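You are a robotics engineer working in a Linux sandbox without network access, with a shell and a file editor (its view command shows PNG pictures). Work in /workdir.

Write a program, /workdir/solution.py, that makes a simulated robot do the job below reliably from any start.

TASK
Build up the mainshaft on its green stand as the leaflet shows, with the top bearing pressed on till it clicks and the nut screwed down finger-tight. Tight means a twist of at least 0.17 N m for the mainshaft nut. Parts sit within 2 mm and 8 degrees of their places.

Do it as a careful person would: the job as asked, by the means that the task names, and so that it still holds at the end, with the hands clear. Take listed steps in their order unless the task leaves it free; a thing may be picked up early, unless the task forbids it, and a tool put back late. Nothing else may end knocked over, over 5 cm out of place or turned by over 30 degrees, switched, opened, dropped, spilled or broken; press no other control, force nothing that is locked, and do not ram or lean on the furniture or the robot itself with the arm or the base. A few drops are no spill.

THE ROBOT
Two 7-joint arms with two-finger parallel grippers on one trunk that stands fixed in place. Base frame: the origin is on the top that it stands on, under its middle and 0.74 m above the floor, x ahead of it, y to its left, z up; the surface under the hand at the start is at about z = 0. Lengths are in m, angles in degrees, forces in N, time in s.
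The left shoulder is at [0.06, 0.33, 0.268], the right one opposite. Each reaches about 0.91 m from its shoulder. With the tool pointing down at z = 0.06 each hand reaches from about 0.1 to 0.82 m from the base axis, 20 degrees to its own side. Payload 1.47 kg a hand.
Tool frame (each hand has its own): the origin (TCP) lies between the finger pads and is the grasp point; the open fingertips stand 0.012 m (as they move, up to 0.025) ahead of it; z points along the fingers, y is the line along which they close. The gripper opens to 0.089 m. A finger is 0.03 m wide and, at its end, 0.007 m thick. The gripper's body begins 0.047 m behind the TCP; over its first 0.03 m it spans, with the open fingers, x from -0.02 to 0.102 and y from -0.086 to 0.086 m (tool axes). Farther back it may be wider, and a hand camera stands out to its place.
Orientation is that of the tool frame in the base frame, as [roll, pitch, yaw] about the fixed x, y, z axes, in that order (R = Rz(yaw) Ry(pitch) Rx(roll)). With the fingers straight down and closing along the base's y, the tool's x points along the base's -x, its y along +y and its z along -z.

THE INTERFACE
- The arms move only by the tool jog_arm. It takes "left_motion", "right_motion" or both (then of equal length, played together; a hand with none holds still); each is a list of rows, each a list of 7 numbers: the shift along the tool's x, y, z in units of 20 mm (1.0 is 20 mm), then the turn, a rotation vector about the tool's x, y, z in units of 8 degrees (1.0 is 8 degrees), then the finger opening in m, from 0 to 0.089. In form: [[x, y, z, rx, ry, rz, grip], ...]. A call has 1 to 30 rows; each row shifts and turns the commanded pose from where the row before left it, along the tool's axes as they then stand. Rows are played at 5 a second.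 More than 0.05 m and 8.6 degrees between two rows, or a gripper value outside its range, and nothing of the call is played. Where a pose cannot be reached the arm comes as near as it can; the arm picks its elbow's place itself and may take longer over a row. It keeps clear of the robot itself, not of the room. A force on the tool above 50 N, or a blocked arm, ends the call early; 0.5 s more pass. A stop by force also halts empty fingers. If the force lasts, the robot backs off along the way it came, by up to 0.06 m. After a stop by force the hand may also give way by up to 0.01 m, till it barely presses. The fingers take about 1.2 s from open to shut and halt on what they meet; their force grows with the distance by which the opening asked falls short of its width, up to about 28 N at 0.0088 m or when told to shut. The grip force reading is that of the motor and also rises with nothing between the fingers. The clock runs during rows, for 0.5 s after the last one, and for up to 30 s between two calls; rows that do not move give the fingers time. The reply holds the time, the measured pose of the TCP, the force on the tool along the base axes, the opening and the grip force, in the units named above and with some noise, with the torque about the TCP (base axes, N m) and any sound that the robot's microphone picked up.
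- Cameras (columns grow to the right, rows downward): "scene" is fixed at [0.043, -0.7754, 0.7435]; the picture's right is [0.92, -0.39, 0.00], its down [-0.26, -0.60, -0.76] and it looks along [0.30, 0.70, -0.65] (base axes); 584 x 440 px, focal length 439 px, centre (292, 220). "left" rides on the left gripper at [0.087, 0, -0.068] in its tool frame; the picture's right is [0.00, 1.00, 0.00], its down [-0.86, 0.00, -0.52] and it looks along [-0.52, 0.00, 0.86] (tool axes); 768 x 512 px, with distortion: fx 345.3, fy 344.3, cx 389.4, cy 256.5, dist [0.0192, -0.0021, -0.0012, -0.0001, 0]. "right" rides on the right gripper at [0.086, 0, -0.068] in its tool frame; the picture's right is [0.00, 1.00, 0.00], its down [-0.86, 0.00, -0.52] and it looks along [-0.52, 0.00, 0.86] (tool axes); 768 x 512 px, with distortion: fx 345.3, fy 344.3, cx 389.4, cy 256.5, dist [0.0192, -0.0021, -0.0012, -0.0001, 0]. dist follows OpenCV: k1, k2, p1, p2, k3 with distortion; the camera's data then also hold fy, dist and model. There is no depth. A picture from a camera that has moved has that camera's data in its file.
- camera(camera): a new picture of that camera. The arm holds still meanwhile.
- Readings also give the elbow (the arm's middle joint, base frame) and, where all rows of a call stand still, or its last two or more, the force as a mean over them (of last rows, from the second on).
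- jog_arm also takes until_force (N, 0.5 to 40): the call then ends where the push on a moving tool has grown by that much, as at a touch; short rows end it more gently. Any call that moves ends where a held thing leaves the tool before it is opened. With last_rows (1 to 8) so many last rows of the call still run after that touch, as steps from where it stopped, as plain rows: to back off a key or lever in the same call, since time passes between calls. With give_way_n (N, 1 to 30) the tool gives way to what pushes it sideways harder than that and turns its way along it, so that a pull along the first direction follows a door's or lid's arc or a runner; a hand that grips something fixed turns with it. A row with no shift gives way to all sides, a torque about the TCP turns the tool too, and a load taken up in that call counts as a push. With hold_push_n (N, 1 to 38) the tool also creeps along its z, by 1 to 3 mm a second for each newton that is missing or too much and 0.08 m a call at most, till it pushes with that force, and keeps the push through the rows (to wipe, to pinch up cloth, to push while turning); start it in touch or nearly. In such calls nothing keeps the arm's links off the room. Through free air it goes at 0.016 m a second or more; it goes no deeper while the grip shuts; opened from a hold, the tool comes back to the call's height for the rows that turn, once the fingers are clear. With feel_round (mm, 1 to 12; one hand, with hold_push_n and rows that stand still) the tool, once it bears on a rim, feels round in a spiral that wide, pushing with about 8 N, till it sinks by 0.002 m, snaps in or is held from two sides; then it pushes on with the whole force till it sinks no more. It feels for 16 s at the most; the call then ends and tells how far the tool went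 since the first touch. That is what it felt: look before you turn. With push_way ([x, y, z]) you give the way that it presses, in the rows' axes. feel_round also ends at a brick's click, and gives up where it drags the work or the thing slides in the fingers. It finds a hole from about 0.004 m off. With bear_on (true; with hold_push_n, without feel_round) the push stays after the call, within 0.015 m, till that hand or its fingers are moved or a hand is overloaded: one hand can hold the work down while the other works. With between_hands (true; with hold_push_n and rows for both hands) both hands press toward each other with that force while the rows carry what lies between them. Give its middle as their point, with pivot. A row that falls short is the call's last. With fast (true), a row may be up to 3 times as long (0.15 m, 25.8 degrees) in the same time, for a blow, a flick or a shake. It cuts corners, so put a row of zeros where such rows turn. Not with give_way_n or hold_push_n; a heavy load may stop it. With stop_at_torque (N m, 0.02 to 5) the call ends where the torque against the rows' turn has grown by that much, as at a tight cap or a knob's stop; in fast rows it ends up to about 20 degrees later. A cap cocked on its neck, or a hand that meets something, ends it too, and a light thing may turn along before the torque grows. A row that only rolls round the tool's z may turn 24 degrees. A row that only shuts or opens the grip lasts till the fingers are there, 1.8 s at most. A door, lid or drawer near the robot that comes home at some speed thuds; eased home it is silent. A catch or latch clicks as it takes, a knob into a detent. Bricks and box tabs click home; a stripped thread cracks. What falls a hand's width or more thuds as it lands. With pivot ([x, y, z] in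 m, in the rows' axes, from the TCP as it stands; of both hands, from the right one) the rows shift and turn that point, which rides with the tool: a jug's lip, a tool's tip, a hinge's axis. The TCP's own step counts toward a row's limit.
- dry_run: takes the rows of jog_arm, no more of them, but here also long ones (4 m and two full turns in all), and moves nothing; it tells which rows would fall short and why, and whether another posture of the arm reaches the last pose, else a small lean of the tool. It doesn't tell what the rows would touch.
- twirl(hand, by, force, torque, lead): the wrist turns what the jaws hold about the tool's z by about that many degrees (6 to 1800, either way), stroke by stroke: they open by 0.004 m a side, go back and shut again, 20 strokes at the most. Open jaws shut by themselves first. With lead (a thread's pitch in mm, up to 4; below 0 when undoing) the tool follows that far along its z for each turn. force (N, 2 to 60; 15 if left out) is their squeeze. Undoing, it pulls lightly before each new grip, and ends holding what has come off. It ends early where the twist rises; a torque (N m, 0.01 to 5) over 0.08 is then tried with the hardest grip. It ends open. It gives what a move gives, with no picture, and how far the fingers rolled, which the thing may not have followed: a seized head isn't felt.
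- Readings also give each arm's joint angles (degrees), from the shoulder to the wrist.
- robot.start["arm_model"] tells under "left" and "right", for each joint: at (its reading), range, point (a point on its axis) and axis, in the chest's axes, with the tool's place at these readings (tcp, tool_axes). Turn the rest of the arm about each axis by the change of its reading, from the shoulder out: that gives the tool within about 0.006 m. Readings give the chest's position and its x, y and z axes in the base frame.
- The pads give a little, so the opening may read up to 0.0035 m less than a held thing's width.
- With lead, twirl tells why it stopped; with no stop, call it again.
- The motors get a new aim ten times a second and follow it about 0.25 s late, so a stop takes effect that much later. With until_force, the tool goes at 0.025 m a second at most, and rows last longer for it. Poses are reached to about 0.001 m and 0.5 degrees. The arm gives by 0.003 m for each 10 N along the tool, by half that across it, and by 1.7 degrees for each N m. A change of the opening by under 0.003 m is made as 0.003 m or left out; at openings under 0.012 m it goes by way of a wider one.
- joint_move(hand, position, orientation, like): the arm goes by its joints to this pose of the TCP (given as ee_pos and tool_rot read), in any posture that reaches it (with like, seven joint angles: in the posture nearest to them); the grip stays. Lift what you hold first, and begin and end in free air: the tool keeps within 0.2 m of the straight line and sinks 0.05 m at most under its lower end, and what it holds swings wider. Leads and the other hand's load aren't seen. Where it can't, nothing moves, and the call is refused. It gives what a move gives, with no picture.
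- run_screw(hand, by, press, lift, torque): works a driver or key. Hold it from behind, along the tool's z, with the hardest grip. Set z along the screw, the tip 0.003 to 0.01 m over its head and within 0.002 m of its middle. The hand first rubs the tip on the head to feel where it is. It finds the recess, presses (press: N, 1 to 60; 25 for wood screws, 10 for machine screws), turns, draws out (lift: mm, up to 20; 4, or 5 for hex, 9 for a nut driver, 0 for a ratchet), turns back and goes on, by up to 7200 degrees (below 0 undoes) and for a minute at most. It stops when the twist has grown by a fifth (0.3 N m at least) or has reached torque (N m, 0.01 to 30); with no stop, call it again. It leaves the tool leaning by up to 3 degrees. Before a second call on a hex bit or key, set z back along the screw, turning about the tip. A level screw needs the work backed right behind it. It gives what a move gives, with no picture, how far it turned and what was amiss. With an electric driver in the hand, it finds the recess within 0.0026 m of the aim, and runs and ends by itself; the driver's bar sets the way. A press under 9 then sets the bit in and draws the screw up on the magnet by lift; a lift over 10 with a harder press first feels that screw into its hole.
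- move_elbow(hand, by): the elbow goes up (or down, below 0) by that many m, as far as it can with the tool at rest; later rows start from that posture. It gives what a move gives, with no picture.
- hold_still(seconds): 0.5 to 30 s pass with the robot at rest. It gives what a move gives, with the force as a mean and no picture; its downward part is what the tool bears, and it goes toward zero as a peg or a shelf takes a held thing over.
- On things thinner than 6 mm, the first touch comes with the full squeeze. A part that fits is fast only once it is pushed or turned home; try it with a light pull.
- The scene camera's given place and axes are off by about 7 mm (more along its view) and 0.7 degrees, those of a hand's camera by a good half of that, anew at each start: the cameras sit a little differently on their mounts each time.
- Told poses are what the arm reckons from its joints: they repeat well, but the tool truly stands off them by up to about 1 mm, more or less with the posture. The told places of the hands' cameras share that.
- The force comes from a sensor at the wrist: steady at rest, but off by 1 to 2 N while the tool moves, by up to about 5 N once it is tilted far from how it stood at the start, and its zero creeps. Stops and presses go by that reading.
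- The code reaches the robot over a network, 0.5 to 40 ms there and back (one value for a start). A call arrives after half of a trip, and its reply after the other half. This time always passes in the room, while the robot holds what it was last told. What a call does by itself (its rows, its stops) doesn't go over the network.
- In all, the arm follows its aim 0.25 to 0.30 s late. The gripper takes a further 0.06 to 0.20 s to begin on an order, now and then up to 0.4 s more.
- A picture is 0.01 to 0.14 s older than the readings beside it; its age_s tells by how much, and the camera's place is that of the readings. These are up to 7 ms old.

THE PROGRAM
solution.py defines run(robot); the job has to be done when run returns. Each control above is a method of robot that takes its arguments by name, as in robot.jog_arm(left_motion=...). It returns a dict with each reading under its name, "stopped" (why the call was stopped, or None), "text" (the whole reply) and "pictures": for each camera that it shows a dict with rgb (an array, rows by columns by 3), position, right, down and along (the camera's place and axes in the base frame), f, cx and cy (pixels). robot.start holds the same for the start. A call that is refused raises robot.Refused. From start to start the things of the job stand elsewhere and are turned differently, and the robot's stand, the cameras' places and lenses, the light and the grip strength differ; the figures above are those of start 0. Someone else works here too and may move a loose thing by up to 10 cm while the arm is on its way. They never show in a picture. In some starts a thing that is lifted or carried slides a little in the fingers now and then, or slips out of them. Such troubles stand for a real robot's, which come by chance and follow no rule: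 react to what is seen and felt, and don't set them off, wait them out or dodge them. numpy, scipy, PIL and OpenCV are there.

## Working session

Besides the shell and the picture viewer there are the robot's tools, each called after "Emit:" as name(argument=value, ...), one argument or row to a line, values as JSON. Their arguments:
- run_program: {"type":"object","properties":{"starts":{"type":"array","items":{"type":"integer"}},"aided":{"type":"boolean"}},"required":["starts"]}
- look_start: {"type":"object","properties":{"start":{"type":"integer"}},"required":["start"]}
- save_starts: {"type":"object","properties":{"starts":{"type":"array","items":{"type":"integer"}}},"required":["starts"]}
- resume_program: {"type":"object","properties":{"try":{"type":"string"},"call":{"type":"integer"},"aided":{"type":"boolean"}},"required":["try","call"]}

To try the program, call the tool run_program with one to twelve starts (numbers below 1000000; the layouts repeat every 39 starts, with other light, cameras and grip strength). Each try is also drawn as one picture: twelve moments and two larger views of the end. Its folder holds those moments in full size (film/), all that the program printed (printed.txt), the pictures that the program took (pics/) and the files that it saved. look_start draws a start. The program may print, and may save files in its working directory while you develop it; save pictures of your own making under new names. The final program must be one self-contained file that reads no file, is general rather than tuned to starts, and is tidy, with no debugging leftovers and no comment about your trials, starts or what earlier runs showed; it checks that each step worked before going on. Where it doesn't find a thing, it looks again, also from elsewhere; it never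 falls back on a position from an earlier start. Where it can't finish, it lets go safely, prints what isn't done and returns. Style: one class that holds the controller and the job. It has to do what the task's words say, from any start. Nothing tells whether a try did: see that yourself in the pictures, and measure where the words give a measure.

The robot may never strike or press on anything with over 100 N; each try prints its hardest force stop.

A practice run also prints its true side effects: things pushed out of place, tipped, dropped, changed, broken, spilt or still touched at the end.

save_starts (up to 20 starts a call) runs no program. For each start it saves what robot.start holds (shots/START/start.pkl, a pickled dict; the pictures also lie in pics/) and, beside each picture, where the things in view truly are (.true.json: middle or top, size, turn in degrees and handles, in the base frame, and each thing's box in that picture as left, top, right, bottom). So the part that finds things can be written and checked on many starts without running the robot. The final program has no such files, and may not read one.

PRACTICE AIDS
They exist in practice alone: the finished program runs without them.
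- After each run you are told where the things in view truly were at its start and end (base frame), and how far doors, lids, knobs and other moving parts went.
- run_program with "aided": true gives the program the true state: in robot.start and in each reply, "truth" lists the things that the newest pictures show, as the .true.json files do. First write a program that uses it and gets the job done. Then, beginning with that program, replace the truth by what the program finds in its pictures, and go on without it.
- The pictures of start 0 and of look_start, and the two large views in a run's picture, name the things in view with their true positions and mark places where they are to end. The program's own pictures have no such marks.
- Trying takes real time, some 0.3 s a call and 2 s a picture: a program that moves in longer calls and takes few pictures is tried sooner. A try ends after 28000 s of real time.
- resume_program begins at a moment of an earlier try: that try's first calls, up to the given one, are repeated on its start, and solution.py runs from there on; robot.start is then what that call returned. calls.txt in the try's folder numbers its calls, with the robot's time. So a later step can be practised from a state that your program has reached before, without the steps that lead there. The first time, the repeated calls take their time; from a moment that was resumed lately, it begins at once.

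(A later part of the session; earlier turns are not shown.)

```bash
cd /workdir; cat src/c4_find.py src/d_grasp.py
```

```text
    # ------------------------------------------------------------- finding things

    def mosaic(self, views, points, measure):
        """What the measure gives for the pictures as they lie on a grid, averaged; and how well each cell is seen."""
        total, weights = 0.0, 0.0
        for view in views:
            flat, seen = self.from_above(view, view.rgb, points)
            weight = seen * np.maximum(self.unit(view.eye - points)[..., 2] - 0.55, 0) ** 2
            if weight.any():
                total, weights = total + weight * measure(view, flat, seen), weights + weight
        return total / (weights + np.full(points.shape[:2], 0.01)), weights

    def find_boards(self):
        def wood(view, flat, _):
            return np.linalg.norm(self.tint(view, cv2.blur(flat, (2, 2)))[..., :2] - WOOD, axis=2) < 0.13

        points = self.bench_grid(0.002, BOARD)
        mask = cv2.morphologyEx((self.mosaic(self.views, points, wood)[0] > 0.5).astype(np.uint8),
                                cv2.MORPH_OPEN, np.ones((7, 7)))
        self.boards = []
        for outline in cv2.findContours(mask, cv2.RETR_EXTERNAL, cv2.CHAIN_APPROX_SIMPLE)[0]:
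            (column, row), sides, angle = cv2.minAreaRect(outline)
            if min(sides) > 80:
                self.boards.append(Record(centre=points[0, 0, :2] + 0.002 * np.array([row, column]), yaw=-angle,
                                          half=0.001 * (np.array(sides[::-1]) + 1)))

    def round_places(self, points):
        """The places on the grid round which the pictures show circular edges, and how clearly; the best first."""
        x, y = np.meshgrid(*[np.arange(-16.0, 17)] * 2)
        square = np.maximum(x * x + y * y, 1)
        rings = [np.exp(-(np.sqrt(square) - radius) ** 2) for radius in np.arange(4, 16, 1.25)]

        def roundness(view, flat, seen):
            field = self.edge_field(flat, faint=0.06) * seen[..., None]
            along, across = cv2.split(field)
            answers = [cv2.filter2D(along, -1, ring * (x * x - y * y) / square / ring.sum())
                       + cv2.filter2D(across, -1, ring * 2 * x * y / square / ring.sum()) for ring in rings]
            return cv2.dilate(np.linalg.norm(np.maximum(answers, 0), axis=0), np.ones((3, 3)))

        votes = cv2.GaussianBlur(self.mosaic(self.views, points, roundness)[0], (0, 0), 1.5)
        peaks = (votes == cv2.dilate(votes, np.ones((11, 11)))) & (votes > 0.15)
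        return sorted(zip(points[peaks], votes[peaks]), key=lambda pair: -pair[1])

    def miscolour(self, part, patches):
        """How far the colour of the part's top is from that of its kind; a glint may have paled it."""
        radius, height, red, blue, darkest, brightest = FACES[part.kind]
        around = np.radians(np.arange(0, 360, 15))[:, None]
        ring = (part.centre + (height / 1000 - KINDS[part.kind].height / 2) * part.axis
                + radius / 1000 * (np.cos(around) * part.mark + np.sin(around) * np.cross(part.axis, part.mark)))
        if self.lies(part):
            ring, red, blue, darkest, brightest = part.centre + 0.2 * (ring - ring.mean(axis=0)), 0, 0, -3, 1
        tints = np.array([np.median(self.tint(p.view, self.sample(p.view.rgb, self.project(p.view, ring))), axis=0)
                          for p in patches])
        paled = np.linspace(0, 1.15, 24)
        allowed = paled >= np.interp(tints[:, 2:], (-0.1, 0.5), (0.65, 0))
        off = np.linalg.norm(tints[:, None, :2] - paled[:, None] * (red, blue), axis=2) + 9 * ~allowed
        glint = 0.7 if len(patches) < 3 else 0
        return (max(np.median(off.min(axis=1)) - 0.08, 0) + 0.5 * max(darkest - np.median(tints[:, 2]), 0)
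                + 0.5 * max(tints[:, 2].min() - brightest - glint, 0))

    def judged(self, part, patches):
        """The part with its score lessened where its colour or its height over the ground is amiss."""
        kind = KINDS[part.kind]
        lowest = part.centre[2] - (kind.height * abs(part.axis[2]) + kind.width * np.hypot(*part.axis[:2])) / 2
        support = self.ground_height(part.centre[None])[0] + PEDESTAL * (kind.height < 0.008)
        afloat = max(lowest - support - 0.004, -0.005 - lowest, 0)
        part.raw = part.score, self.miscolour(part, patches), afloat  # DEBUG
        part.score = part.score - 40 * afloat - self.miscolour(part, patches)
        return part

    def guesses(self, views, place, kinds):
        """The likeliest fits of parts of these kinds that stand or lean at the place."""
        patches = self.best_patches(views, place, 0.042, 5)
        ground, found = self.ground_height(place[None])[0], []
        for name in kinds if patches else ():
            kind = KINDS[name]
            middle = np.r_[place[:2], ground + kind.height / 2 + 0.007 * (kind.height < 0.008)]
            part = Record(kind=name, centre=middle, axis=UP, mark=AHEAD)
            part = self.fit(part, patches[:3], (0.003, 0.003, 0.002, 0.12, 0.12, 0.3), rounds=4, tries=120)
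            found.append(self.judged(part, patches))
        return [self.refit(part, patches, ((0.002, 0.1), (0.003, 0.25)))
                for part in sorted(found, key=lambda part: -part.score)[:4] if part.score > 0.2]

    def lying_guesses(self, views, place, kinds):
        """The likeliest fits of parts of these kinds that lie on their side at the place."""
        patches, found = self.best_patches(views, place, 0.042, 5), []
        for name in kinds if len(patches) > 1 else ():
            middle = np.r_[place[:2], self.ground_height(place[None])[0] + KINDS[name].width / 2]
            starts = [self.fit(Record(kind=name, centre=middle, axis=axes[:, 0], mark=axes[:, 1]), patches[:3],
                               (0.006, 0.006, 0.001, 0.4, 0.03, 0.2), axes, rounds=4, tries=300)
                      for axes in (self.turn(UP, yaw) for yaw in range(0, 360, 30))]
            found.append(self.refit(max(starts, key=lambda part: part.score), patches, ((0.002, 0.1),)))
        return found

    def refit(self, part, patches, doubts):
        """The best of several fits, one for each doubt about the part's place (m) and lean (radians)."""
        fits = [self.fit(part, patches, (shift, shift, shift, lean, lean, 0.25), self.axes_of(part))
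                for shift, lean in doubts]
        return max((self.judged(fit, patches) for fit in fits), key=lambda fit: fit.score)

    def merit(self, part, roundness):
        """How likely a fit is a real part: less so on the leaflet, by the bench's other work, or where none was."""
        ahead, aside = np.abs(part.centre[:2] - self.stand)
        astray = aside > 0.46 or (part.centre[0] > self.stand[0] and ahead > 0.21 and aside < 0.25)
        refuted = sum(kind == part.kind and np.linalg.norm(place - part.centre) < 0.02 for kind, place in self.refuted)
        fallen = self.lies(part) or part.kind in UPTURNED.values()
        return part.score + 0.5 * min(roundness, 0.7) - 0.25 * astray - 0.15 * fallen - 0.15 * refuted

    def find_parts(self):
        """Finds the parts that are still needed in the pictures of the bench."""
        places = [(place, roundness) for place, roundness in self.round_places(self.bench_grid(0.002, 0.022))
                  if np.linalg.norm(place[:2] - self.stand) > 0.036]
        guesses, self.parts = [], []
        for turn, (guess, more) in enumerate([(self.guesses, 8)] * 3 + [(self.lying_guesses, 20)]):
            sure = [part for part in self.parts if part.score > 0.62 - 0.12 * (part.kind == "hub")]
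            kinds = [name for name in dict.fromkeys(self.needed) if self.lacks(name, sure)]
            likely = [part for part in self.parts if part.score > 0.55]
            kinds += [UPTURNED[name] for name in UPTURNED if turn == 2 and self.lacks(name, likely)]
            for place, roundness in places[:len(self.needed) + more]:
                if self.stands_apart(place, sure):
                    guesses += [(self.merit(part, roundness), part) for part in guess(self.views, place, kinds)]
            self.parts = []
            for merit, part in sorted(guesses, key=lambda pair: -pair[0]):
                if (merit > 0.45 and self.stands_apart(part.centre, self.parts)
                        and self.lacks(self.upright(part.kind), self.parts)):
                    self.parts.append(part)
        for part in self.parts:
            self.set_level(part)

    @staticmethod
    def upright(name):
        return name.split()[0]

    def lacks(self, name, parts):
        """Whether more parts of this kind are needed than these."""
        return sum(self.upright(part.kind) == name for part in parts) < self.needed.count(name)

    @staticmethod
    def lies(part):
        """Whether the part lies on its side."""
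        return abs(part.axis[2]) < 0.5

    @staticmethod
    def stands_apart(place, parts):
        return all(np.linalg.norm((place - part.centre)[:2]) > KINDS[part.kind].width / 2 + 0.005 for part in parts)

    def set_level(self, part, eye=None):
        """Takes a part that hardly leans as level, and as resting on the ground or the pedestal just under it."""
        if self.angle(part.axis, UP) < 7:
            part.axis, part.mark = UP, self.unit(part.mark * (1, 1, 0))
            ground, height = self.ground_height(part.centre[None])[0], KINDS[part.kind].height
            errors = np.array([0, ground, BOARD + PEDESTAL * (height < 0.008)]) + height / 2 - part.centre[2]
            error, ray = errors[np.argmin(np.abs(errors))], UP if eye is None else eye - part.centre
            part.centre = part.centre + (abs(error) < 0.0035) * error * ray / ray[2]

    def find_clutter(self):
        """Marks what else stands on the bench, and the bare places on which a part can be put down."""
        def strange(view, flat, _):
            tint = self.tint(view, flat)
            rough = cv2.blur(np.abs(tint[..., 2] - cv2.blur(tint[..., 2], (3, 3))), (3, 3))
            return (np.linalg.norm(tint[..., :2] - on_board[..., None] * WOOD, axis=2) > 0.12) | (rough > 0.06)

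        points = self.bench_grid(0.004, 0.012)
        on_board = self.ground_height(points) > 0
        odd, weights = self.mosaic(self.views, points, strange)
        known = np.minimum(self.room_distance(points), self.post_distance(points, self.part_posts()))
        edges = cv2.morphologyEx(on_board.astype(np.uint8), cv2.MORPH_GRADIENT, np.ones((9, 9))) > 0
        on_plate = (np.abs(points[..., :2] - self.stand) < 0.06).all(axis=-1)
        other = ndimage.binary_opening((odd > 0.6) & (known > 0.015) & ~edges & ~on_plate, np.ones((2, 2)))
        spots = points[::2, ::2][other[::2, ::2]]
        self.clutter = np.c_[spots[:, :2], np.tile((0.005, 0.085), (len(spots), 1))]
        room = 0.004 * ndimage.distance_transform_edt(np.pad((odd < 0.4) & (weights > 0.05) & ~edges & ~on_plate, 1))
        self.bare = points[::6, ::6][room[1:-1:6, 1:-1:6] > 0.042]
        self.dbg = odd, other, room[1:-1, 1:-1] > 0.042  # DEBUG

    def locate_shaft(self, hand, views):
        """Finds the shaft's tip as this arm reckons it, in its pictures from all sides."""
        tip = Record(kind="tip", centre=np.r_[self.stand, SHAFT_TOP - 0.01], axis=UP, mark=AHEAD)
        patches = [self.patch(Record(**{**vars(view), "blockers": NOTHING}), tip.centre, 0.035) for view in views]
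        fits = [self.fit(tip, patches, (0.006, 0.006, 0.0007, 1e-4, 1e-4, 1e-4), tries=300) for _ in range(4)]
        tip = max(fits, key=lambda fit: fit.score)
        print("tip", hand, (tip.centre * 1000).round(1), [round(f.score, 2) for f in fits])  # DEBUG
        if tip.score < 0.33:
            self.arms[hand].grey = None
            raise RuntimeError("the shaft's tip was not found")
        self.arms[hand].shaft = self.arms[hand].tip = self.stand = tip.centre[:2]
        self.arms[hand].over_shaft = True

    def survey(self):
        """Looks the bench over with both hands; a hand that does so for the first time also checks its camera."""
        if self.stand is None:
            self.find_stand()
        height, self.views = self.random.uniform(0.24, 0.3) if self.views else 0.3, []
        cells = self.bench_grid(0.03, 0.015)[2:-1, 1:-1].reshape(-1, 3)
        for hand, arm in sorted(self.arms.items(), key=lambda item: self.parked(item[0])):
            self.park(HANDS[hand == "left"])
            circle = self.circle_shaft(hand) if arm.grey is None else []
            views = circle + self.look_over(hand, cells[cells[:, 1] * arm.side < 0.04], height, 8)
            if arm.grey is None and len(views) > 2:
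                self.calibrate(hand, views, len(circle))
                if circle:
                    self.locate_shaft(hand, circle)
            self.views += views if arm.grey is not None else []
        self.study()
        self.surveyed = True

    def study(self):
        self.find_boards()
        self.find_parts()
        self.find_clutter()

    def sight(self, hand, part, doubts):
        """Takes a close picture of a part and sets its pose right; a view along its axis doesn't tell its lean."""
        patch = self.patch(self.picture(hand), part.centre, 0.055)
        lean = 0.01 if abs(self.unit(patch.view.eye - part.centre) @ part.axis) > 0.92 else 0.3
        fit = self.refit(part, [patch], [(doubt, min(60 * doubt, lean)) for doubt in doubts])
        self.report_fit("sight", fit, patch)  # DEBUG
        if fit.score < 0.42 - 0.08 * (part.kind == "hub" or self.lies(part)):
            self.refuted.append((part.kind, part.centre))
            raise RuntimeError(f"the {KINDS[part.kind].name} is not where it was seen")
        self.set_level(fit, patch.view.eye)
        vars(part).update(vars(fit))

    def measure_held(self, hand):
        """Finds how the held part sits between the fingers; it has slid only where that fits clearly better."""
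        held, (place, axes) = self.arms[hand].held, self.pose(hand)
        part = Record(kind=held.kind, centre=place + axes @ held.centre, axis=axes @ held.axis, mark=axes @ held.mark)
        view = self.picture(hand)
        view.blockers = NOTHING
        patches = [self.patch(view, part.centre, 0.045)]
        near, *far = [self.fit(part, patches, (shift, 0.0004, shift, 0.008, lean, 0.02), axes)
                      for shift, lean in ((0.001, 0.03), (0.003, 0.1), (0.006, 0.2), (0.006, 0.2), (0.008, 0.4))]
        ray = self.unit(near.centre - view.eye)
        near.centre = near.centre + 0.5 * ray * (ray @ (part.centre - near.centre))
        fit = max([near] + far, key=lambda fit: fit.score + 0.06 * (fit is near))
        self.report_fit("held" + " FAR" * (fit is not near), fit, patches[0])  # DEBUG
        if fit.score < 0.3:
            raise RuntimeError(f"the {KINDS[held.kind].name} does not sit well in the fingers")
        held.centre, held.mark = axes.T @ (fit.centre - place) * (1, 0, 1), axes.T @ fit.mark
        held.axis = self.unit(axes.T @ fit.axis * (1, abs(axes[:, 1] @ fit.axis) > 0.06, 1))

    def shaft_views(self):
        """Two pictures of the shaft from different sides."""
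        hand = min((hand for hand in HANDS if self.arms[hand].over_shaft), key=self.parked)
        arm, views = self.arms[hand], []
        self.park(HANDS[hand == "left"])
        wrist = np.clip(self.joints(hand)[6], -150, 150) + self.random.uniform(-10, 10)
        for angle in wrist - np.sign(wrist) * np.array([0, 130, 65]):
            if len(views) < 2 and self.travel(hand, np.r_[arm.watch[:6], angle]):
                views.append(self.picture(hand))
        if not views:
            raise RuntimeError("the shaft cannot be looked at")
        heights = np.arange(0.06, SHAFT_TOP - 0.005, 0.004)
        for view in views:
            view.blockers = np.array([(*arm.tip, z) for z in heights]), np.where(heights < SPLINE_TOP, 0.012, 0.0075)
        return views

    def find_on_shaft(self, name, seat):
        """The part of this kind as it is seen on the shaft, at its seat or stuck above it."""
        kind, views, fits = KINDS[name], self.shaft_views(), []
        tip = self.arms[views[0].hand].tip
        play = SHAPES[name][0][0][0] / 1000 - 0.012
        starts = [(seat, 0.0006, 0.03)] + [(z, 0.001, 0.06) for z in np.arange(seat + 0.004, SHAFT_TOP + 0.004, 0.007)]
        starts += [(seat + rise, play / 2, 0.25) for rise in np.arange(0.003, 0.032, 0.002) if play > 0.002]
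        for underside, shift, lean in starts:
            part = Record(kind=name, centre=np.r_[tip, underside + kind.height / 2], axis=UP, mark=AHEAD)
            patches = [self.patch(view, part.centre, 0.045) for view in views]
            spread = (shift, shift, 0.003, lean, lean, 0.3)
            fit = self.fit(part, patches, spread, rounds=7, tries=100 + round(600 * lean))
            fit.score -= self.miscolour(fit, patches) + 100 * max(seat + kind.height / 2 - 0.003 - fit.centre[2], 0)
            fit.aside = fit.centre[:2] - tip
            fits.append(fit)
        self.dbg = fits  # DEBUG
        best = max(fits, key=lambda fit: fit.score + 0.04 * (fit is fits[0]))
        for view in views: self.report_fit("on shaft %.1f %.1f/%.2f" % (1000 * (best.centre[2] - kind.height / 2 - seat), 1000 * np.linalg.norm(best.aside), fits[0].score), best, self.patch(view, best.centre, 0.04))  # DEBUG
        return best

    def sits(self, part, height):
        """Whether a part on the shaft is level and centred, with its underside no higher than this."""
        return (part.centre[2] - KINDS[part.kind].height / 2 < height + 0.0028 and np.linalg.norm(part.aside) < 0.0025
                and self.angle(part.axis, UP) < 7)
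    # ------------------------------------------------------------ choosing grasps

    def ground_height(self, points):
        """Height of the bench, of a board or of the stand's plate under these points."""
        slabs = self.boards + ([Record(centre=self.stand, yaw=0.0, half=0.05)] if self.stand is not None else [])
        height = np.zeros(points.shape[:-1])
        for slab in slabs:
            local = (points[..., :2] - slab.centre) @ self.turn(UP, slab.yaw)[:2, :2]
            height[(np.abs(local) < slab.half + 0.004).all(axis=-1)] = BOARD + 0.001 * (slab.centre is self.stand)
        return height

    def grasp_pose(self, part, yaw, pitch, spare):
        """The tool pose whose fingers close across the part, or None where the ground is in their way."""
        kind = KINDS[part.kind]
        if self.lies(part):
            bearing = np.degrees(np.arctan2(part.axis[1], part.axis[0]))
            upright, period, point, most = np.eye(3), 180, part.centre - 0.008 * UP, 0.012
        else:
            axis = part.axis * np.sign(part.axis[2])
            upright, point = self.swing(UP, axis), part.centre + (kind.hold - kind.height / 2) * axis
            flat = upright.T @ part.mark
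            bearing, period = (np.degrees(np.arctan2(flat[1], flat[0])) + 90, 60) if part.kind == "nut" else (yaw, 1)
            most = 0.6 * (kind.height - kind.hold) + 0.0003
        yaw = bearing + period * round((yaw - bearing) / period)
        axes, reach = upright @ self.down(yaw, pitch), self.tip_reach(kind.width)
        place = point - axes @ (np.clip(pitch * 0.0004, -0.007, 0.007), 0, reach)
        corners = place + np.array([(x, side * (kind.width / 2 + y), reach) for x in (-0.015, 0, 0.015)
                                    for y in (0.002, 0.005 + spare / 2) for side in (-1, 1)]) @ axes.T
        lift = max(0.0, (self.ground_height(corners) + 0.001 - corners[:, 2]).max())
        return Record(place=place + lift * UP, axes=axes, yaw=yaw, pitch=pitch, spare=spare,
                      cost=abs(pitch) / 60 + 250 * lift) if lift < most else None

    def reach_plans(self, hand, poses, opening, part=None, swivels=(0,), wrists=(0,), back=0.08, ahead=0.003,
                    way=None):
        """Ways for this hand to come straight in to one of these poses, the best first."""
        if not poses:
            return []
        places, axes = np.array([p.place for p in poses]), np.array([p.axes for p in poses])
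        ways = self.unit(UP - axes[:, :, 2]) if way is None else np.tile(way, (len(poses), 1))
        near, soft, own = np.full((3, len(poses)), 1.0)
        for distance in (0, 0.015, 0.04, back / 2, back) + (-ahead / 2, -ahead) * bool(ahead > 0.09):
            balls, radii = self.hand_balls(hand, places + distance * ways, axes, opening, with_load=False)
            gaps = np.minimum(self.room_distance(balls), self.post_distance(balls, self.part_posts(part))) - radii
            bulk = radii > 0.01
            gaps[:, bulk] = np.minimum(gaps[:, bulk], balls[:, bulk, 2] - radii[bulk] - BOARD)
            if distance < 0 or (way is not None and part is not None):
                gaps[:, len(BODY_BALLS):] = 1
            near = np.minimum(near, gaps.min(axis=1))
            soft = np.minimum(soft, (self.post_distance(balls, self.clutter) - radii).min(axis=1))
            own = np.minimum(own, (self.body_distance(balls) - radii).min(axis=1))
        kept = np.flatnonzero(near > 0.002)
        if not len(kept):
            return []
        q, index = self.postures(hand, places[kept], axes[kept], swivels, wrists)
        index = kept[index]
        hover, gap = q, np.full(len(q), 1.0)
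        for distance in np.linspace(-ahead, back, 4):
            if not len(q):
                return []
            hover, valid = self.solve(hand, places[index] + distance * ways[index], axes[index], hover, rounds=6)
            gap = np.minimum(gap, self.clearance(hand, hover, opening))
            valid &= gap > 0.003
            q, hover, gap, index = q[valid], hover[valid], gap[valid], index[valid]
        plans = []
        for posture, above, room, i in zip(q, hover, gap, index):
            cost = (poses[i].cost + 2 * np.exp(-near[i] / 0.004) + 3 * np.exp(-room / 0.012)
                    + 60 * np.clip(0.01 - soft[i], 0, 0.03) + 150 * max(0.022 - own[i], 0) + max(posture[1], 0) / 100
                    + abs(posture[2]) / 80 + abs(posture[4]) / 200 + abs(posture[6]) / 1000
                    + np.maximum(np.abs(posture[[3, 4, 6]]) - (168, 100, 140), 0).sum() / 30)
            plans.append(Record(**{**vars(poses[i]), "cost": cost}, hand=hand, hover=above, way=ways[i], back=back,
                                opening=opening))
        return sorted(plans, key=lambda plan: plan.cost)

    def grasp_plans(self, part):
        """Ways to take a part, the best first; awkward ones are only sought where plain ones fail."""
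        width = KINDS[part.kind].width
        pitches = (-50, -42, -58) if self.lies(part) else (0, 8, 15, -15, -28, -40, -55)
        steep = () if self.lies(part) else (-48, -62, -70)
        self.free_ahead = part.centre[0] + width / 2 + 0.018
        plans = []
        for some, swivels, wrists, spare, good in (
                (pitches[:1], (0,), (0,), 0.018, 0.6), (pitches[1:], (0,), (0, -70, 70), 0.018, 1.8),
                (pitches + steep, (-30, 30, -60, 60), (0, -90, 90), 0.018, 2.8),
                (pitches + steep, (0, -45, 45), (0,), 0.007, 0)):
            poses = [self.grasp_pose(part, yaw, pitch, spare) for yaw in range(0, 360, 15) for pitch in some]
            poses = list({(round(pose.yaw) % 360, pose.pitch): pose for pose in poses if pose}.values())
            for hand, arm in self.arms.items():
                if arm.grey is not None and np.linalg.norm((part.centre - arm.point[0])[:2]) < 0.8:
                    for plan in self.reach_plans(hand, poses, width + spare, part, swivels, wrists):
                        plan.cost += (0.3 * (plan.pitch != 0) + 0.5 * (not arm.over_shaft) + 1.0 * (spare < 0.01)
                                      + self.random.uniform(0, self.mishaps))
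                        plans.append(plan)
            plans.sort(key=lambda plan: plan.cost)
            if plans and plans[0].cost < good:
                break
        return plans

    def level_poses(self, held, middle, yaws):
        """Tool poses that hold the part level with its middle at this point."""
        poses = []
        for yaw in yaws:
            axes = self.swing(self.down(yaw) @ held.axis, UP) @ self.down(yaw)
            poses.append(Record(place=middle - axes @ held.centre, axes=axes, cost=0.0))
        return poses

    def shaft_plans(self, hand, held, low):
        """Ways to lower a held part onto the shaft, down to this height of its middle."""
        arm = self.arms[hand]
        poses = self.level_poses(held, np.r_[arm.shaft, SHAFT_TOP + 0.004], range(0, 360, 20))
        for swivels in ((0,), (-30, 30, -60, 60)):
            plans = self.reach_plans(hand, poses, 0.05, swivels=swivels, back=0.05, ahead=SHAFT_TOP - low, way=UP)
            if plans:
                break
        for plan in plans:
            plan.cost += max(abs(plan.hover[6]) - 60, 0) / 50 + np.abs(plan.hover - self.joints(hand)).max() / 300
        return sorted(plans, key=lambda plan: plan.cost)
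```

```bash
cd /workdir; cat src/e_job.py
```

```text
    # ------------------------------------------------------------ handling parts

    def go_to(self, plans, purpose):
        """Takes a hand to the start of the first of these plans that works, and returns that plan."""
        tried = []
        for plan in plans:
            hand = plan.hand
            if len(tried) < 12 and all(old.hand != hand or np.abs(plan.hover - old.hover).max() > 25
                                       or abs(plan.axes[2, 0] - old.axes[2, 0]) > 0.1 for old in tried):
                tried.append(plan)
                other = HANDS[hand == "left"]
                there = (self.arms[other].held is not None or self.park(other)) and self.travel(hand, plan.hover)
                self.arms[hand].way_out = None
                self.check_hold(hand)
                if there and self.can_follow(hand, self.rows(hand, plan.place, plan.axes, plan.opening, 0.01)):
                    self.arms[hand].way_out = self.arms[hand].aim
                    return plan
                print("no way", there, hand, plan.hover.round())  # DEBUG
        raise RuntimeError(f"no way was found to {purpose}")

    def withdraw(self, hand):
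        """Takes the hand straight back to where it came in from."""
        arm = self.arms[hand]
        if arm.way_out is not None:
            self.move(hand, arm.way_out[0], stride=0.025)
            arm.way_out = None

    def holds(self, hand):
        """Whether the fingers are shut on something as wide as the held part."""
        width = KINDS[self.arms[hand].held.kind].width
        return self.state[hand + "_grasp_force"] > 10 and abs(self.state[hand + "_gripper_width"] - width) < 0.0045

    def check_hold(self, hand):
        held = self.arms[hand].held
        if held is not None and not self.holds(hand):
            raise RuntimeError(f"the {KINDS[held.kind].name} slipped out of the fingers")

    def let_go(self, hand, spare=0.012):
        arm = self.arms[hand]
        self.move(hand, opening=KINDS[arm.held.kind].width + spare)
        arm.held = None

    def approach(self, plan, part):
        """Closes in on a part under the camera's eye; returns the grasp, or None where the plan no longer fits."""
        kind = KINDS[part.kind]
        for back, doubts in ((0.035, (0.002, 0.004, 0.006, 0.009, 0.009)), (0.012, (0.001, 0.002, 0.004))):
            before = part.centre
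            self.sight(plan.hand, part, doubts)
            pose = self.grasp_pose(part, plan.yaw, plan.pitch, plan.spare)
            if (pose is None or np.linalg.norm(part.centre - before) > 1.2 * doubts[-1] + 0.001
                    or np.linalg.norm(pose.place - plan.place) > 0.008 or np.abs(pose.axes - plan.axes).max() > 0.15):
                return None
            above = pose.place + (back + kind.height - kind.hold) * plan.way
            if not self.move(plan.hand, above, pose.axes, plan.opening, stride=0.025):
                return None
        return pose

    def close_on(self, hand, part, pose):
        """Feels its way down round the part and shuts the fingers; tells whether they hold it."""
        kind, arm = KINDS[part.kind], self.arms[hand]
        growth = self.tip_reach(kind.width) - self.tip_reach(arm.opening)
        thin = kind.height < 0.008 and part.centre[2] - self.ground_height(part.centre[None])[0] < kind.height
        if not self.move(hand, pose.place - thin * (growth + 0.004) * UP, stride=0.01, until_force=5):
            self.report("touch %.1f" % (1000 * (arm.aim[0][2] - pose.place[2])), hand)  # DEBUG
            if self.pose(hand)[0][2] > pose.place[2] + 0.004:
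                return False
            self.move(hand, arm.aim[0] + (growth + 0.0005) * UP)
        self.move(hand, opening=kind.width - 0.012)
        place, axes = self.pose(hand)
        axis = axes.T @ part.axis * (1, 0, 1)
        arm.held = Record(kind=UPTURNED.get(part.kind, part.kind) if axis[2] > 0 else part.kind,
                          centre=axes.T @ (part.centre - place) * (1, 0, 1),
                          axis=-np.sign(axis[2]) * self.unit(axis), mark=axes.T @ part.mark)
        self.report("closed", hand)  # DEBUG
        return self.holds(hand)

    def take(self, part):
        """Picks a part up from the bench; returns the hand that holds it."""
        name = KINDS[part.kind].name
        for _ in range(5):
            plan = self.go_to(self.grasp_plans(part), "the " + name)
            hand, arm = plan.hand, self.arms[plan.hand]
            print("plan", hand, plan.yaw, plan.pitch, plan.spare, round(plan.cost, 2), plan.hover.round())  # DEBUG
            pose = self.approach(plan, part)
            if (pose and self.close_on(hand, part, pose)
                    and self.move(hand, arm.aim[0] + 0.02 * plan.way, stride=0.01) and self.holds(hand)):
                self.parts = [other for other in self.parts if other is not part]
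                self.withdraw(hand)
                self.check_hold(hand)
                return hand
            if arm.held is not None:
                print(f"The grip on the {name} did not hold.")
                self.move(hand, pose.place, stride=0.01, until_force=3)
                self.let_go(hand, plan.spare)
            self.withdraw(hand)
        self.refuted.append((part.kind, part.centre))
        raise RuntimeError(f"the {name} could not be picked up")

    def put_down(self, hand):
        """Stands the held part on a bare place from which it can be taken to the shaft."""
        arm, held = self.arms[hand], self.arms[hand].held
        kind = KINDS[held.kind]
        pitch = np.degrees(np.arctan2(-held.axis[0], -held.axis[2]))
        spots = self.bare[self.post_distance(self.bare, self.part_posts()) > 0.035]
        detour = (np.linalg.norm((spots - arm.aim[0])[:, :2], axis=1)
                  + 2 * np.abs(np.linalg.norm(spots[:, :2] - self.stand, axis=1) - 0.2))
        for spot in spots[np.argsort(detour)]:
            part = Record(kind=held.kind, centre=np.r_[spot[:2], self.ground_height(spot[None])[0] + kind.height / 2],
                          axis=UP, mark=AHEAD, score=1.0)
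            poses = [Record(place=part.centre + 0.008 * UP - axes @ held.centre, axes=axes, cost=0.0)
                     for axes in (self.down(yaw, np.clip(pitch, -72, 22)) for yaw in range(0, 360, 20))]
            self.free_ahead = 0.0
            plans = self.reach_plans(hand, poses, kind.width + 0.012, wrists=(0, -70, 70), way=UP)
            if plans and plans[0].cost < 1.5 and any(plan.pitch == 0 and plan.cost < 1.2
                                                     for plan in self.grasp_plans(part)
                                                     if self.arms[plan.hand].over_shaft):
                break
        else:
            raise RuntimeError(f"there is no room to put the {kind.name} down")
        plan = self.go_to(plans, f"put the {kind.name} down")
        self.move(hand, plan.place + 0.015 * UP, plan.axes, stride=0.02)
        self.move(hand, plan.place - 0.014 * UP, stride=0.005, until_force=3)
        self.report("put down pitch %.0f" % pitch, hand)  # DEBUG
        self.move(hand, arm.aim[0] + 0.001 * UP)
        flat = arm.aim[1] @ (0, 1, 0)
        part.mark = self.unit(np.cross(flat, UP))
        self.let_go(hand)
        self.withdraw(hand)
        self.parts.append(part)

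    def turn_over(self, giver):
        """Passes the held part to the other hand, which takes it crosswise from its other side; returns that hand."""
        taker, held = HANDS[giver == "left"], self.arms[giver].held
        name, way = self.upright(held.kind), self.arms[taker].side * LEFT
        kind, lay, middle = KINDS[name], self.swing(UP, way), np.array([0.3, 0.0, 0.42])
        search = dict(swivels=(0, -30, 30), wrists=(-90, 90))
        poses = [Record(place=middle + lay @ pose.place, axes=lay @ pose.axes, cost=0.0)
                 for pose in self.level_poses(held, np.zeros(3), range(0, 360, 30))]
        offer = self.go_to(self.reach_plans(giver, poses, kind.width, back=0.0, way=way, **search),
                           f"turn the {kind.name} over")
        across, spare = np.cross(way, offer.axes[:, 1]), 0.026
        place = middle + (kind.height / 2 - kind.hold - self.tip_reach(kind.width)) * way
        poses = [Record(place=place, axes=np.c_[np.cross(y, way), y, way], cost=0.0) for y in (across, -across)]
        plan = self.go_to(self.reach_plans(taker, poses, WIDE, back=0.13, way=-way, **search),
                          f"take the {kind.name} over")
        self.check_hold(giver)
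        self.move(taker, place - 0.04 * way, opening=kind.width + spare)
        self.move(taker, place, stride=0.01, until_force=5)
        self.report("at handover", taker)  # DEBUG
        self.move(taker, opening=kind.width - 0.012)
        self.report("handed", taker)  # DEBUG
        self.arms[taker].held = Record(kind=name, centre=plan.axes.T @ (middle - self.pose(taker)[0]) * (1, 0, 1),
                                       axis=-UP, mark=LEFT)
        if not self.holds(taker):
            self.let_go(taker, spare)
            self.withdraw(taker)
            raise RuntimeError(f"the {kind.name} could not be turned over")
        self.let_go(giver, spare)
        self.withdraw(taker)
        self.check_hold(taker)
        return taker

    # ------------------------------------------------------------ work at the shaft

    def on_shaft(self, hand, underside, axes=None):
        """Where the TCP stands when the held part is on the shaft with its underside at this height."""
        arm = self.arms[hand]
        axes = arm.aim[1] if axes is None else axes
        return np.r_[arm.shaft, underside + KINDS[arm.held.kind].height / 2] - axes @ arm.held.centre

    def underside(self, hand):
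        """The height of the held part's underside."""
        place, axes = self.pose(hand)
        held = self.arms[hand].held
        return (place + axes @ held.centre)[2] - KINDS[held.kind].height / 2

    @staticmethod
    def deepest(held, seat):
        """The lowest height to which the palm lets a held part's underside go down the shaft."""
        lean, slope, depth = -held.axis[0], -held.axis[2], held.centre[2] + PALM
        if depth * lean - (0.02 + held.centre[0]) * slope > 0.016:
            return seat - 0.002
        room = min((depth - 0.008 * abs(lean)) / slope - 0.004, 0.07)
        return max(seat - 0.002, SHAFT_TOP - room - KINDS[held.kind].height / 2)

    def hang_over_shaft(self, hand, seat):
        """Brings the held part over the shaft, level and centred; tells whether its hold allows that."""
        arm, held = self.arms[hand], self.arms[hand].held
        for _ in range(3):
            low = self.deepest(held, seat) + KINDS[held.kind].height / 2
            plans = self.shaft_plans(hand, held, low) if arm.over_shaft and -0.92 < held.axis[0] < 0.53 else []
            if not plans:
                return False
            self.go_to(plans, "the shaft")
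            centre, axis = held.centre, held.axis
            self.measure_held(hand)
            if np.linalg.norm(held.centre - centre) < 0.005 and self.angle(held.axis, axis) < 5:
                break
        axes = self.swing(arm.aim[1] @ held.axis, UP) @ arm.aim[1]
        self.move_exactly(hand, self.on_shaft(hand, SHAFT_TOP + 0.004, axes), axes)
        self.check_hold(hand)
        return True

    def centre_by_touch(self, hand):
        """Touches the shaft's thread with four sides of the held part's bore, and takes the middle."""
        arm, held = self.arms[hand], self.arms[hand].held
        play = min(ring[0] for ring in SHAPES[held.kind][0]) / 1000 - 0.008 - 0.0015 * (held.kind in SPLINED)
        if play < 0.002:
            return True
        if not self.move(hand, self.on_shaft(hand, 0.191), stride=0.005, until_force=4):
            return False
        across = arm.aim[1][:, 1]
        for way in (np.cross(across, UP), across):
            middle, touches = self.on_shaft(hand, 0.191), []
            for side in (way, -way):
                self.move(hand, middle + max(play - 0.003, 0) * side, stride=0.01)
                if self.move(hand, middle + (play + 0.005) * side, stride=0.0008, until_force=2.5):
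                    return False
                self.check_hold(hand)
                touches.append((self.pose(hand)[0] - middle) @ way)
                self.report("gauge %.2f" % (touches[-1] * 1000), hand)  # DEBUG
            print("    GAUGE %s %s shift %.2f play %.2f/%.2f" % (held.kind, hand, 500 * sum(touches), 500 * (touches[0] - touches[1]), play * 1000))  # DEBUG
            arm.shaft = arm.shaft + 0.4 * np.mean(touches) * way[:2]
            held.centre = held.centre - 0.6 * np.mean(touches) * (arm.aim[1].T @ way)
        self.move(hand, self.on_shaft(hand, 0.191), stride=0.01)
        return True

    def lower(self, hand, seat):
        """Lowers the held part as far as the palm allows, or till it touches; tells whether it is past all steps."""
        held = self.arms[hand].held
        deepest = self.deepest(held, seat)
        self.move(hand, self.on_shaft(hand, deepest), stride=0.0025, until_force=4)
        self.report(f"lower {deepest*1000:.1f} -> {self.underside(hand)*1000:.1f}", hand)  # DEBUG
        self.check_hold(hand)
        if deepest < 0.12:
            return self.underside(hand) < seat + 0.0045
        slack = 0.009 if held.kind == "washer" else 0.004
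        return self.underside(hand) < max(CATCHES.get(held.kind, seat), SPLINE_TOP - 0.012) + slack

    def mesh_splines(self, hand, seat):
        """Feels at three angles how deep the part sinks on the pointed splines, and turns it to the gaps."""
        first, heights, gap = self.arms[hand].aim[1], [self.underside(hand)], 0.0
        for attempt, twist in enumerate((20, -20, 0, 3, -3)):
            if attempt == 2:
                gap = np.degrees(np.angle(-np.array(heights) @ np.exp(2j * np.pi * np.array([0, 1, -1]) / 3))) / 6
            self.move(hand, self.on_shaft(hand, SPLINE_TOP + 0.004))
            axes = self.turn(UP, gap + twist) @ first
            self.move_exactly(hand, self.on_shaft(hand, SPLINE_TOP + 0.004, axes), axes)
            if self.lower(hand, seat):
                return True
            heights.append(self.underside(hand))
        return False

    def feel_in(self, hand, seat):
        """Lets the held part feel for the shaft's middle where it has caught on a step."""
        arm, height = self.arms[hand], self.underside(hand)
        self.push(hand, 4, 3, feel_round=3, push_way=(arm.aim[1].T @ -UP).tolist())
        self.report(f"felt -> {self.underside(hand)*1000:.1f}", hand)  # DEBUG
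        self.check_hold(hand)
        if self.underside(hand) < height - 0.002:
            arm.held.centre += arm.aim[1].T @ ((self.on_shaft(hand, 0) - arm.aim[0]) * (1, 1, 0))
        return self.lower(hand, seat)

    def lead_down(self, hand, seat):
        """Leads the held part from over the shaft past its steps; tells whether it got there."""
        name, self.sounds = self.arms[hand].held.kind, ""
        if not self.centre_by_touch(hand):
            return False
        if seat <= SPLINE_TOP:
            self.move_exactly(hand, self.on_shaft(hand, 0.19 if name == "bearing" else SPLINE_TOP + 0.003))
        self.peek(hand)  # DEBUG
        through = self.lower(hand, seat)
        for _ in range(2):
            if not through and name in SPLINED and self.underside(hand) < SPLINE_TOP + 0.005:
                through = self.mesh_splines(hand, seat)
            if not through:
                through = self.feel_in(hand, seat)
        if through and SHAPES[name][0][0][0] > 15:
            self.move_exactly(hand, self.on_shaft(hand, self.underside(hand)))
            self.peek(hand)  # DEBUG
        return through

    def slip_on(self, hand, seat):
        """Slips the held part onto the shaft, or else puts it down for a better hold."""
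        if self.arms[hand].held.kind in UPTURNED.values():
            hand = self.turn_over(hand)
        for _ in range(3):
            if not self.hang_over_shaft(hand, seat):
                break
            if self.lead_down(hand, seat):
                self.on_the_shaft = True
                self.let_go(hand)
                self.withdraw(hand)
                return
            self.withdraw(hand)
        self.put_down(hand)

    def hand_at_shaft(self, opening):
        """Brings an empty hand over the shaft with its fingers straight down, and returns it."""
        hands = sorted((hand for hand in HANDS if self.arms[hand].over_shaft), key=self.parked)
        plan = self.go_to([plan for hand in hands for plan in self.shaft_plans(hand, EMPTY, 0.185)[:20]], "the shaft")
        self.move_exactly(plan.hand, np.r_[self.arms[plan.hand].shaft, SHAFT_TOP + 0.035], plan.axes)
        self.move(plan.hand, opening=opening)
        return plan.hand

    def take_off(self, part):
        """Takes hold of a part that has stuck on the shaft and lifts it off; returns the hand, or None.

        Deep down the hand has to lean, so that the palm passes the shaft; it can then lead the part to its seat.
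        """
        kind, done = KINDS[part.kind], STEPS[:len(STEPS) - len(self.needed)]
        floor = max([STEPS[0][1]] + [seat + top / 1000 for name, seat in done for _, outer, _, top in SHAPES[name][0]
                                     if outer / 1000 > kind.width / 2 - 0.0015])
        depth = min(kind.height / 2 + 0.003, 0.007)
        corner = np.r_[part.centre[:2], max(part.centre[2] - depth, floor + 0.0015)]
        opening, poses = min(kind.width + 0.026, WIDE), []
        for yaw in range(0, 360, 15):
            for pitch in (0, 41, 47, 53):
                axes = self.down(yaw, pitch)
                lean = self.angle(part.axis, -axes[:, 2])
                if lean < 64:
                    place = corner - axes @ (0.014 * (pitch > 0), 0, self.tip_reach(kind.width))
                    cost = (pitch > 0) * (0.5 + abs(lean - 45) / 20) + 6 * abs(axes[:, 1] @ part.axis)
                    poses.append(Record(place=place, axes=axes, cost=cost))
        back = SHAFT_TOP + 0.03 - part.centre[2] + kind.height / 2
        plans = [plan for hand in HANDS if self.arms[hand].over_shaft
                 for plan in self.reach_plans(hand, poses, opening, part, (0, -30, 30), (0, -70, 70), back, way=UP)]
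        plan = self.go_to(sorted(plans, key=lambda plan: plan.cost), f"the {kind.name} on the shaft")
        hand, arm = plan.hand, self.arms[plan.hand]
        print("take off", hand, (plan.axes.T @ part.axis).round(2), plan.axes[2, 0].round(2), round(plan.cost, 2), plan.hover.round())  # DEBUG
        self.move(hand, opening=opening)
        if (self.close_on(hand, part, plan)
                and self.move(hand, arm.way_out[0], stride=0.005, until_force=12) and self.holds(hand)):
            self.on_the_shaft = False
            return hand
        if arm.held is not None:
            self.let_go(hand)
        self.withdraw(hand)
        return None

    def press_bearing(self):
        """Presses the bearing with both fingertips; tells whether it has clicked home."""
        hand = self.hand_at_shaft(0.023)
        arm = self.arms[hand]
        top = CATCHES["bearing"] + KINDS["bearing"].height + self.tip_reach(arm.opening)
        self.move(hand, np.r_[arm.shaft, top - 0.008], stride=0.005, until_force=5)
        self.report("on bearing", hand)  # DEBUG
        on_bearing = self.pose(hand)[0][2] < top + 0.004
        for force in (26, 33):
            if on_bearing and "snap" not in self.sounds:
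                self.push(hand, force, 15)
                self.report("pressed", hand)  # DEBUG
        for _ in range(2):
            self.move(hand, arm.aim[0] + 0.008 * UP)
        self.withdraw(hand)
        return "snap" in self.sounds

    def tighten_nut(self, nut):
        """Screws the nut down; tells whether it has come tight."""
        kind = KINDS["nut"]
        hand = self.hand_at_shaft(kind.width + 0.014)
        arm = self.arms[hand]
        height = np.clip(nut.centre[2] - kind.height / 2, STEPS[-1][1], CATCHES["nut"]) + kind.hold
        self.move(hand, np.r_[arm.shaft, height + self.tip_reach(kind.width)], stride=0.01, until_force=5)
        tight = False
        for _ in range(5):
            self.note(self.robot.twirl(hand=hand, by=1080, lead=NUT_PITCH, torque=NUT_TORQUE, force=20))
            self.report("twirl", hand)  # DEBUG
            tight = "torque" in (self.state["stopped"] or "")
            arm.aim = self.pose(hand)
            self.move(hand, opening=kind.width + 0.014)
            axes = self.chain(hand, np.r_[self.joints(hand)[:6], 0])[3][0]
            if tight or not self.move(hand, np.r_[arm.shaft, arm.aim[0][2]], self.swing(axes[:, 2], -UP) @ axes):
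                break
        self.withdraw(hand)
        return tight

    def see_home(self, name, seat):
        """Makes sure that the part on the shaft has got to its seat; else takes it off and tries anew.

        A bearing that slides down to its seat but will not click there is upside down.
        """
        part = self.find_on_shaft(name, seat)
        seated = self.sits(part, CATCHES.get(name, seat))
        if seated and name in CATCHES:
            fast = self.press_bearing() if name == "bearing" else self.tighten_nut(part)
            part = self.find_on_shaft(name, seat)
            if fast and not self.sits(part, seat):
                raise RuntimeError(f"the {KINDS[name].name} is not down on its seat")
            if fast:
                return True
        elif seated:
            return True
        print(f"The {KINDS[name].name} does not sit right and is taken off again.")
        hand = self.take_off(part)
        if hand is not None:
            self.slip_on(self.turn_over(hand) if seated and name == "bearing" else hand, seat)
        return False

    # ------------------------------------------------------------------- the job

    def fetch(self, name):
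        """Picks up a part of this kind; returns the hand that holds it."""
        found = [part for part in self.parts if self.upright(part.kind) == name]
        if not found:
            raise RuntimeError(f"the {KINDS[name].name} was not found")
        return self.take(max(found, key=lambda part: part.score))

    def clear_stand(self):
        """Moves away parts that lie so near the shaft that the stack would hang over them."""
        for part in list(self.parts):
            if np.linalg.norm(part.centre[:2] - self.stand) < 0.075:
                self.put_down(self.take(part))

    def do_step(self, name, seat):
        """Does one step of the leaflet, taking it up again where an earlier attempt broke off."""
        if not self.surveyed:
            self.survey()
        if self.on_the_shaft is None:
            least = 0.25 if self.lacks(name, self.parts) else 0.55
            self.on_the_shaft = bool(self.find_on_shaft(name, seat).score > least)
        if not self.stack_top and not self.on_the_shaft:
            self.clear_stand()
        for _ in range(6):
            if not self.on_the_shaft:
                self.slip_on(self.fetch(name), seat)
            if self.on_the_shaft and self.see_home(name, seat):
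                self.stack_top, self.on_the_shaft = max(self.stack_top, seat + KINDS[name].height), False
                self.needed.remove(name)
                return
        raise RuntimeError(f"the {KINDS[name].name} does not go onto its seat")

    def recover(self):
        """Frees both hands safely after a mishap."""
        for hand, arm in self.arms.items():
            arm.aim = self.pose(hand)
            if arm.held is not None:
                aside = np.linalg.norm(arm.aim[0][:2] - self.stand)
                if self.holds(hand) and (aside > 0.03 or self.underside(hand) > SHAFT_TOP - 0.003):
                    self.withdraw(hand)
                    with suppress(*self.failures):
                        self.put_down(hand)
            if arm.held is not None:
                if np.linalg.norm(self.pose(hand)[0][:2] - self.stand) < 0.06:
                    self.on_the_shaft = None
                elif self.holds(hand):
                    arm.way_out = arm.aim
                    self.move(hand, arm.aim[0] * (1, 1, 0), stride=0.01, until_force=3)
                self.let_go(hand)
            self.withdraw(hand)
        self.surveyed = bool(self.on_the_shaft)

    def build(self):
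        """Goes through the leaflet's steps and folds the arms away."""
        while self.needed and self.mishaps < 7:
            name, seat = STEPS[-len(self.needed)]
            print("==", name, self.state["time"])  # DEBUG
            try:
                self.do_step(name, seat)
                self.mishaps = 0
            except self.failures as why:
                if not isinstance(why, RuntimeError): print(__import__("traceback").format_exc())  # DEBUG
                print(f"Mishap: {why}.")
                self.mishaps += 1
                self.recover()
        for hand in HANDS:
            self.park(hand)
        if self.needed:
            print("Not done: " + ", ".join(KINDS[name].name for name in self.needed) + ".")
        else:
            print("The mainshaft is built up, with the bearing pressed home and the nut tight.")


def run(robot):
    MainshaftBuilder(robot).build()
```

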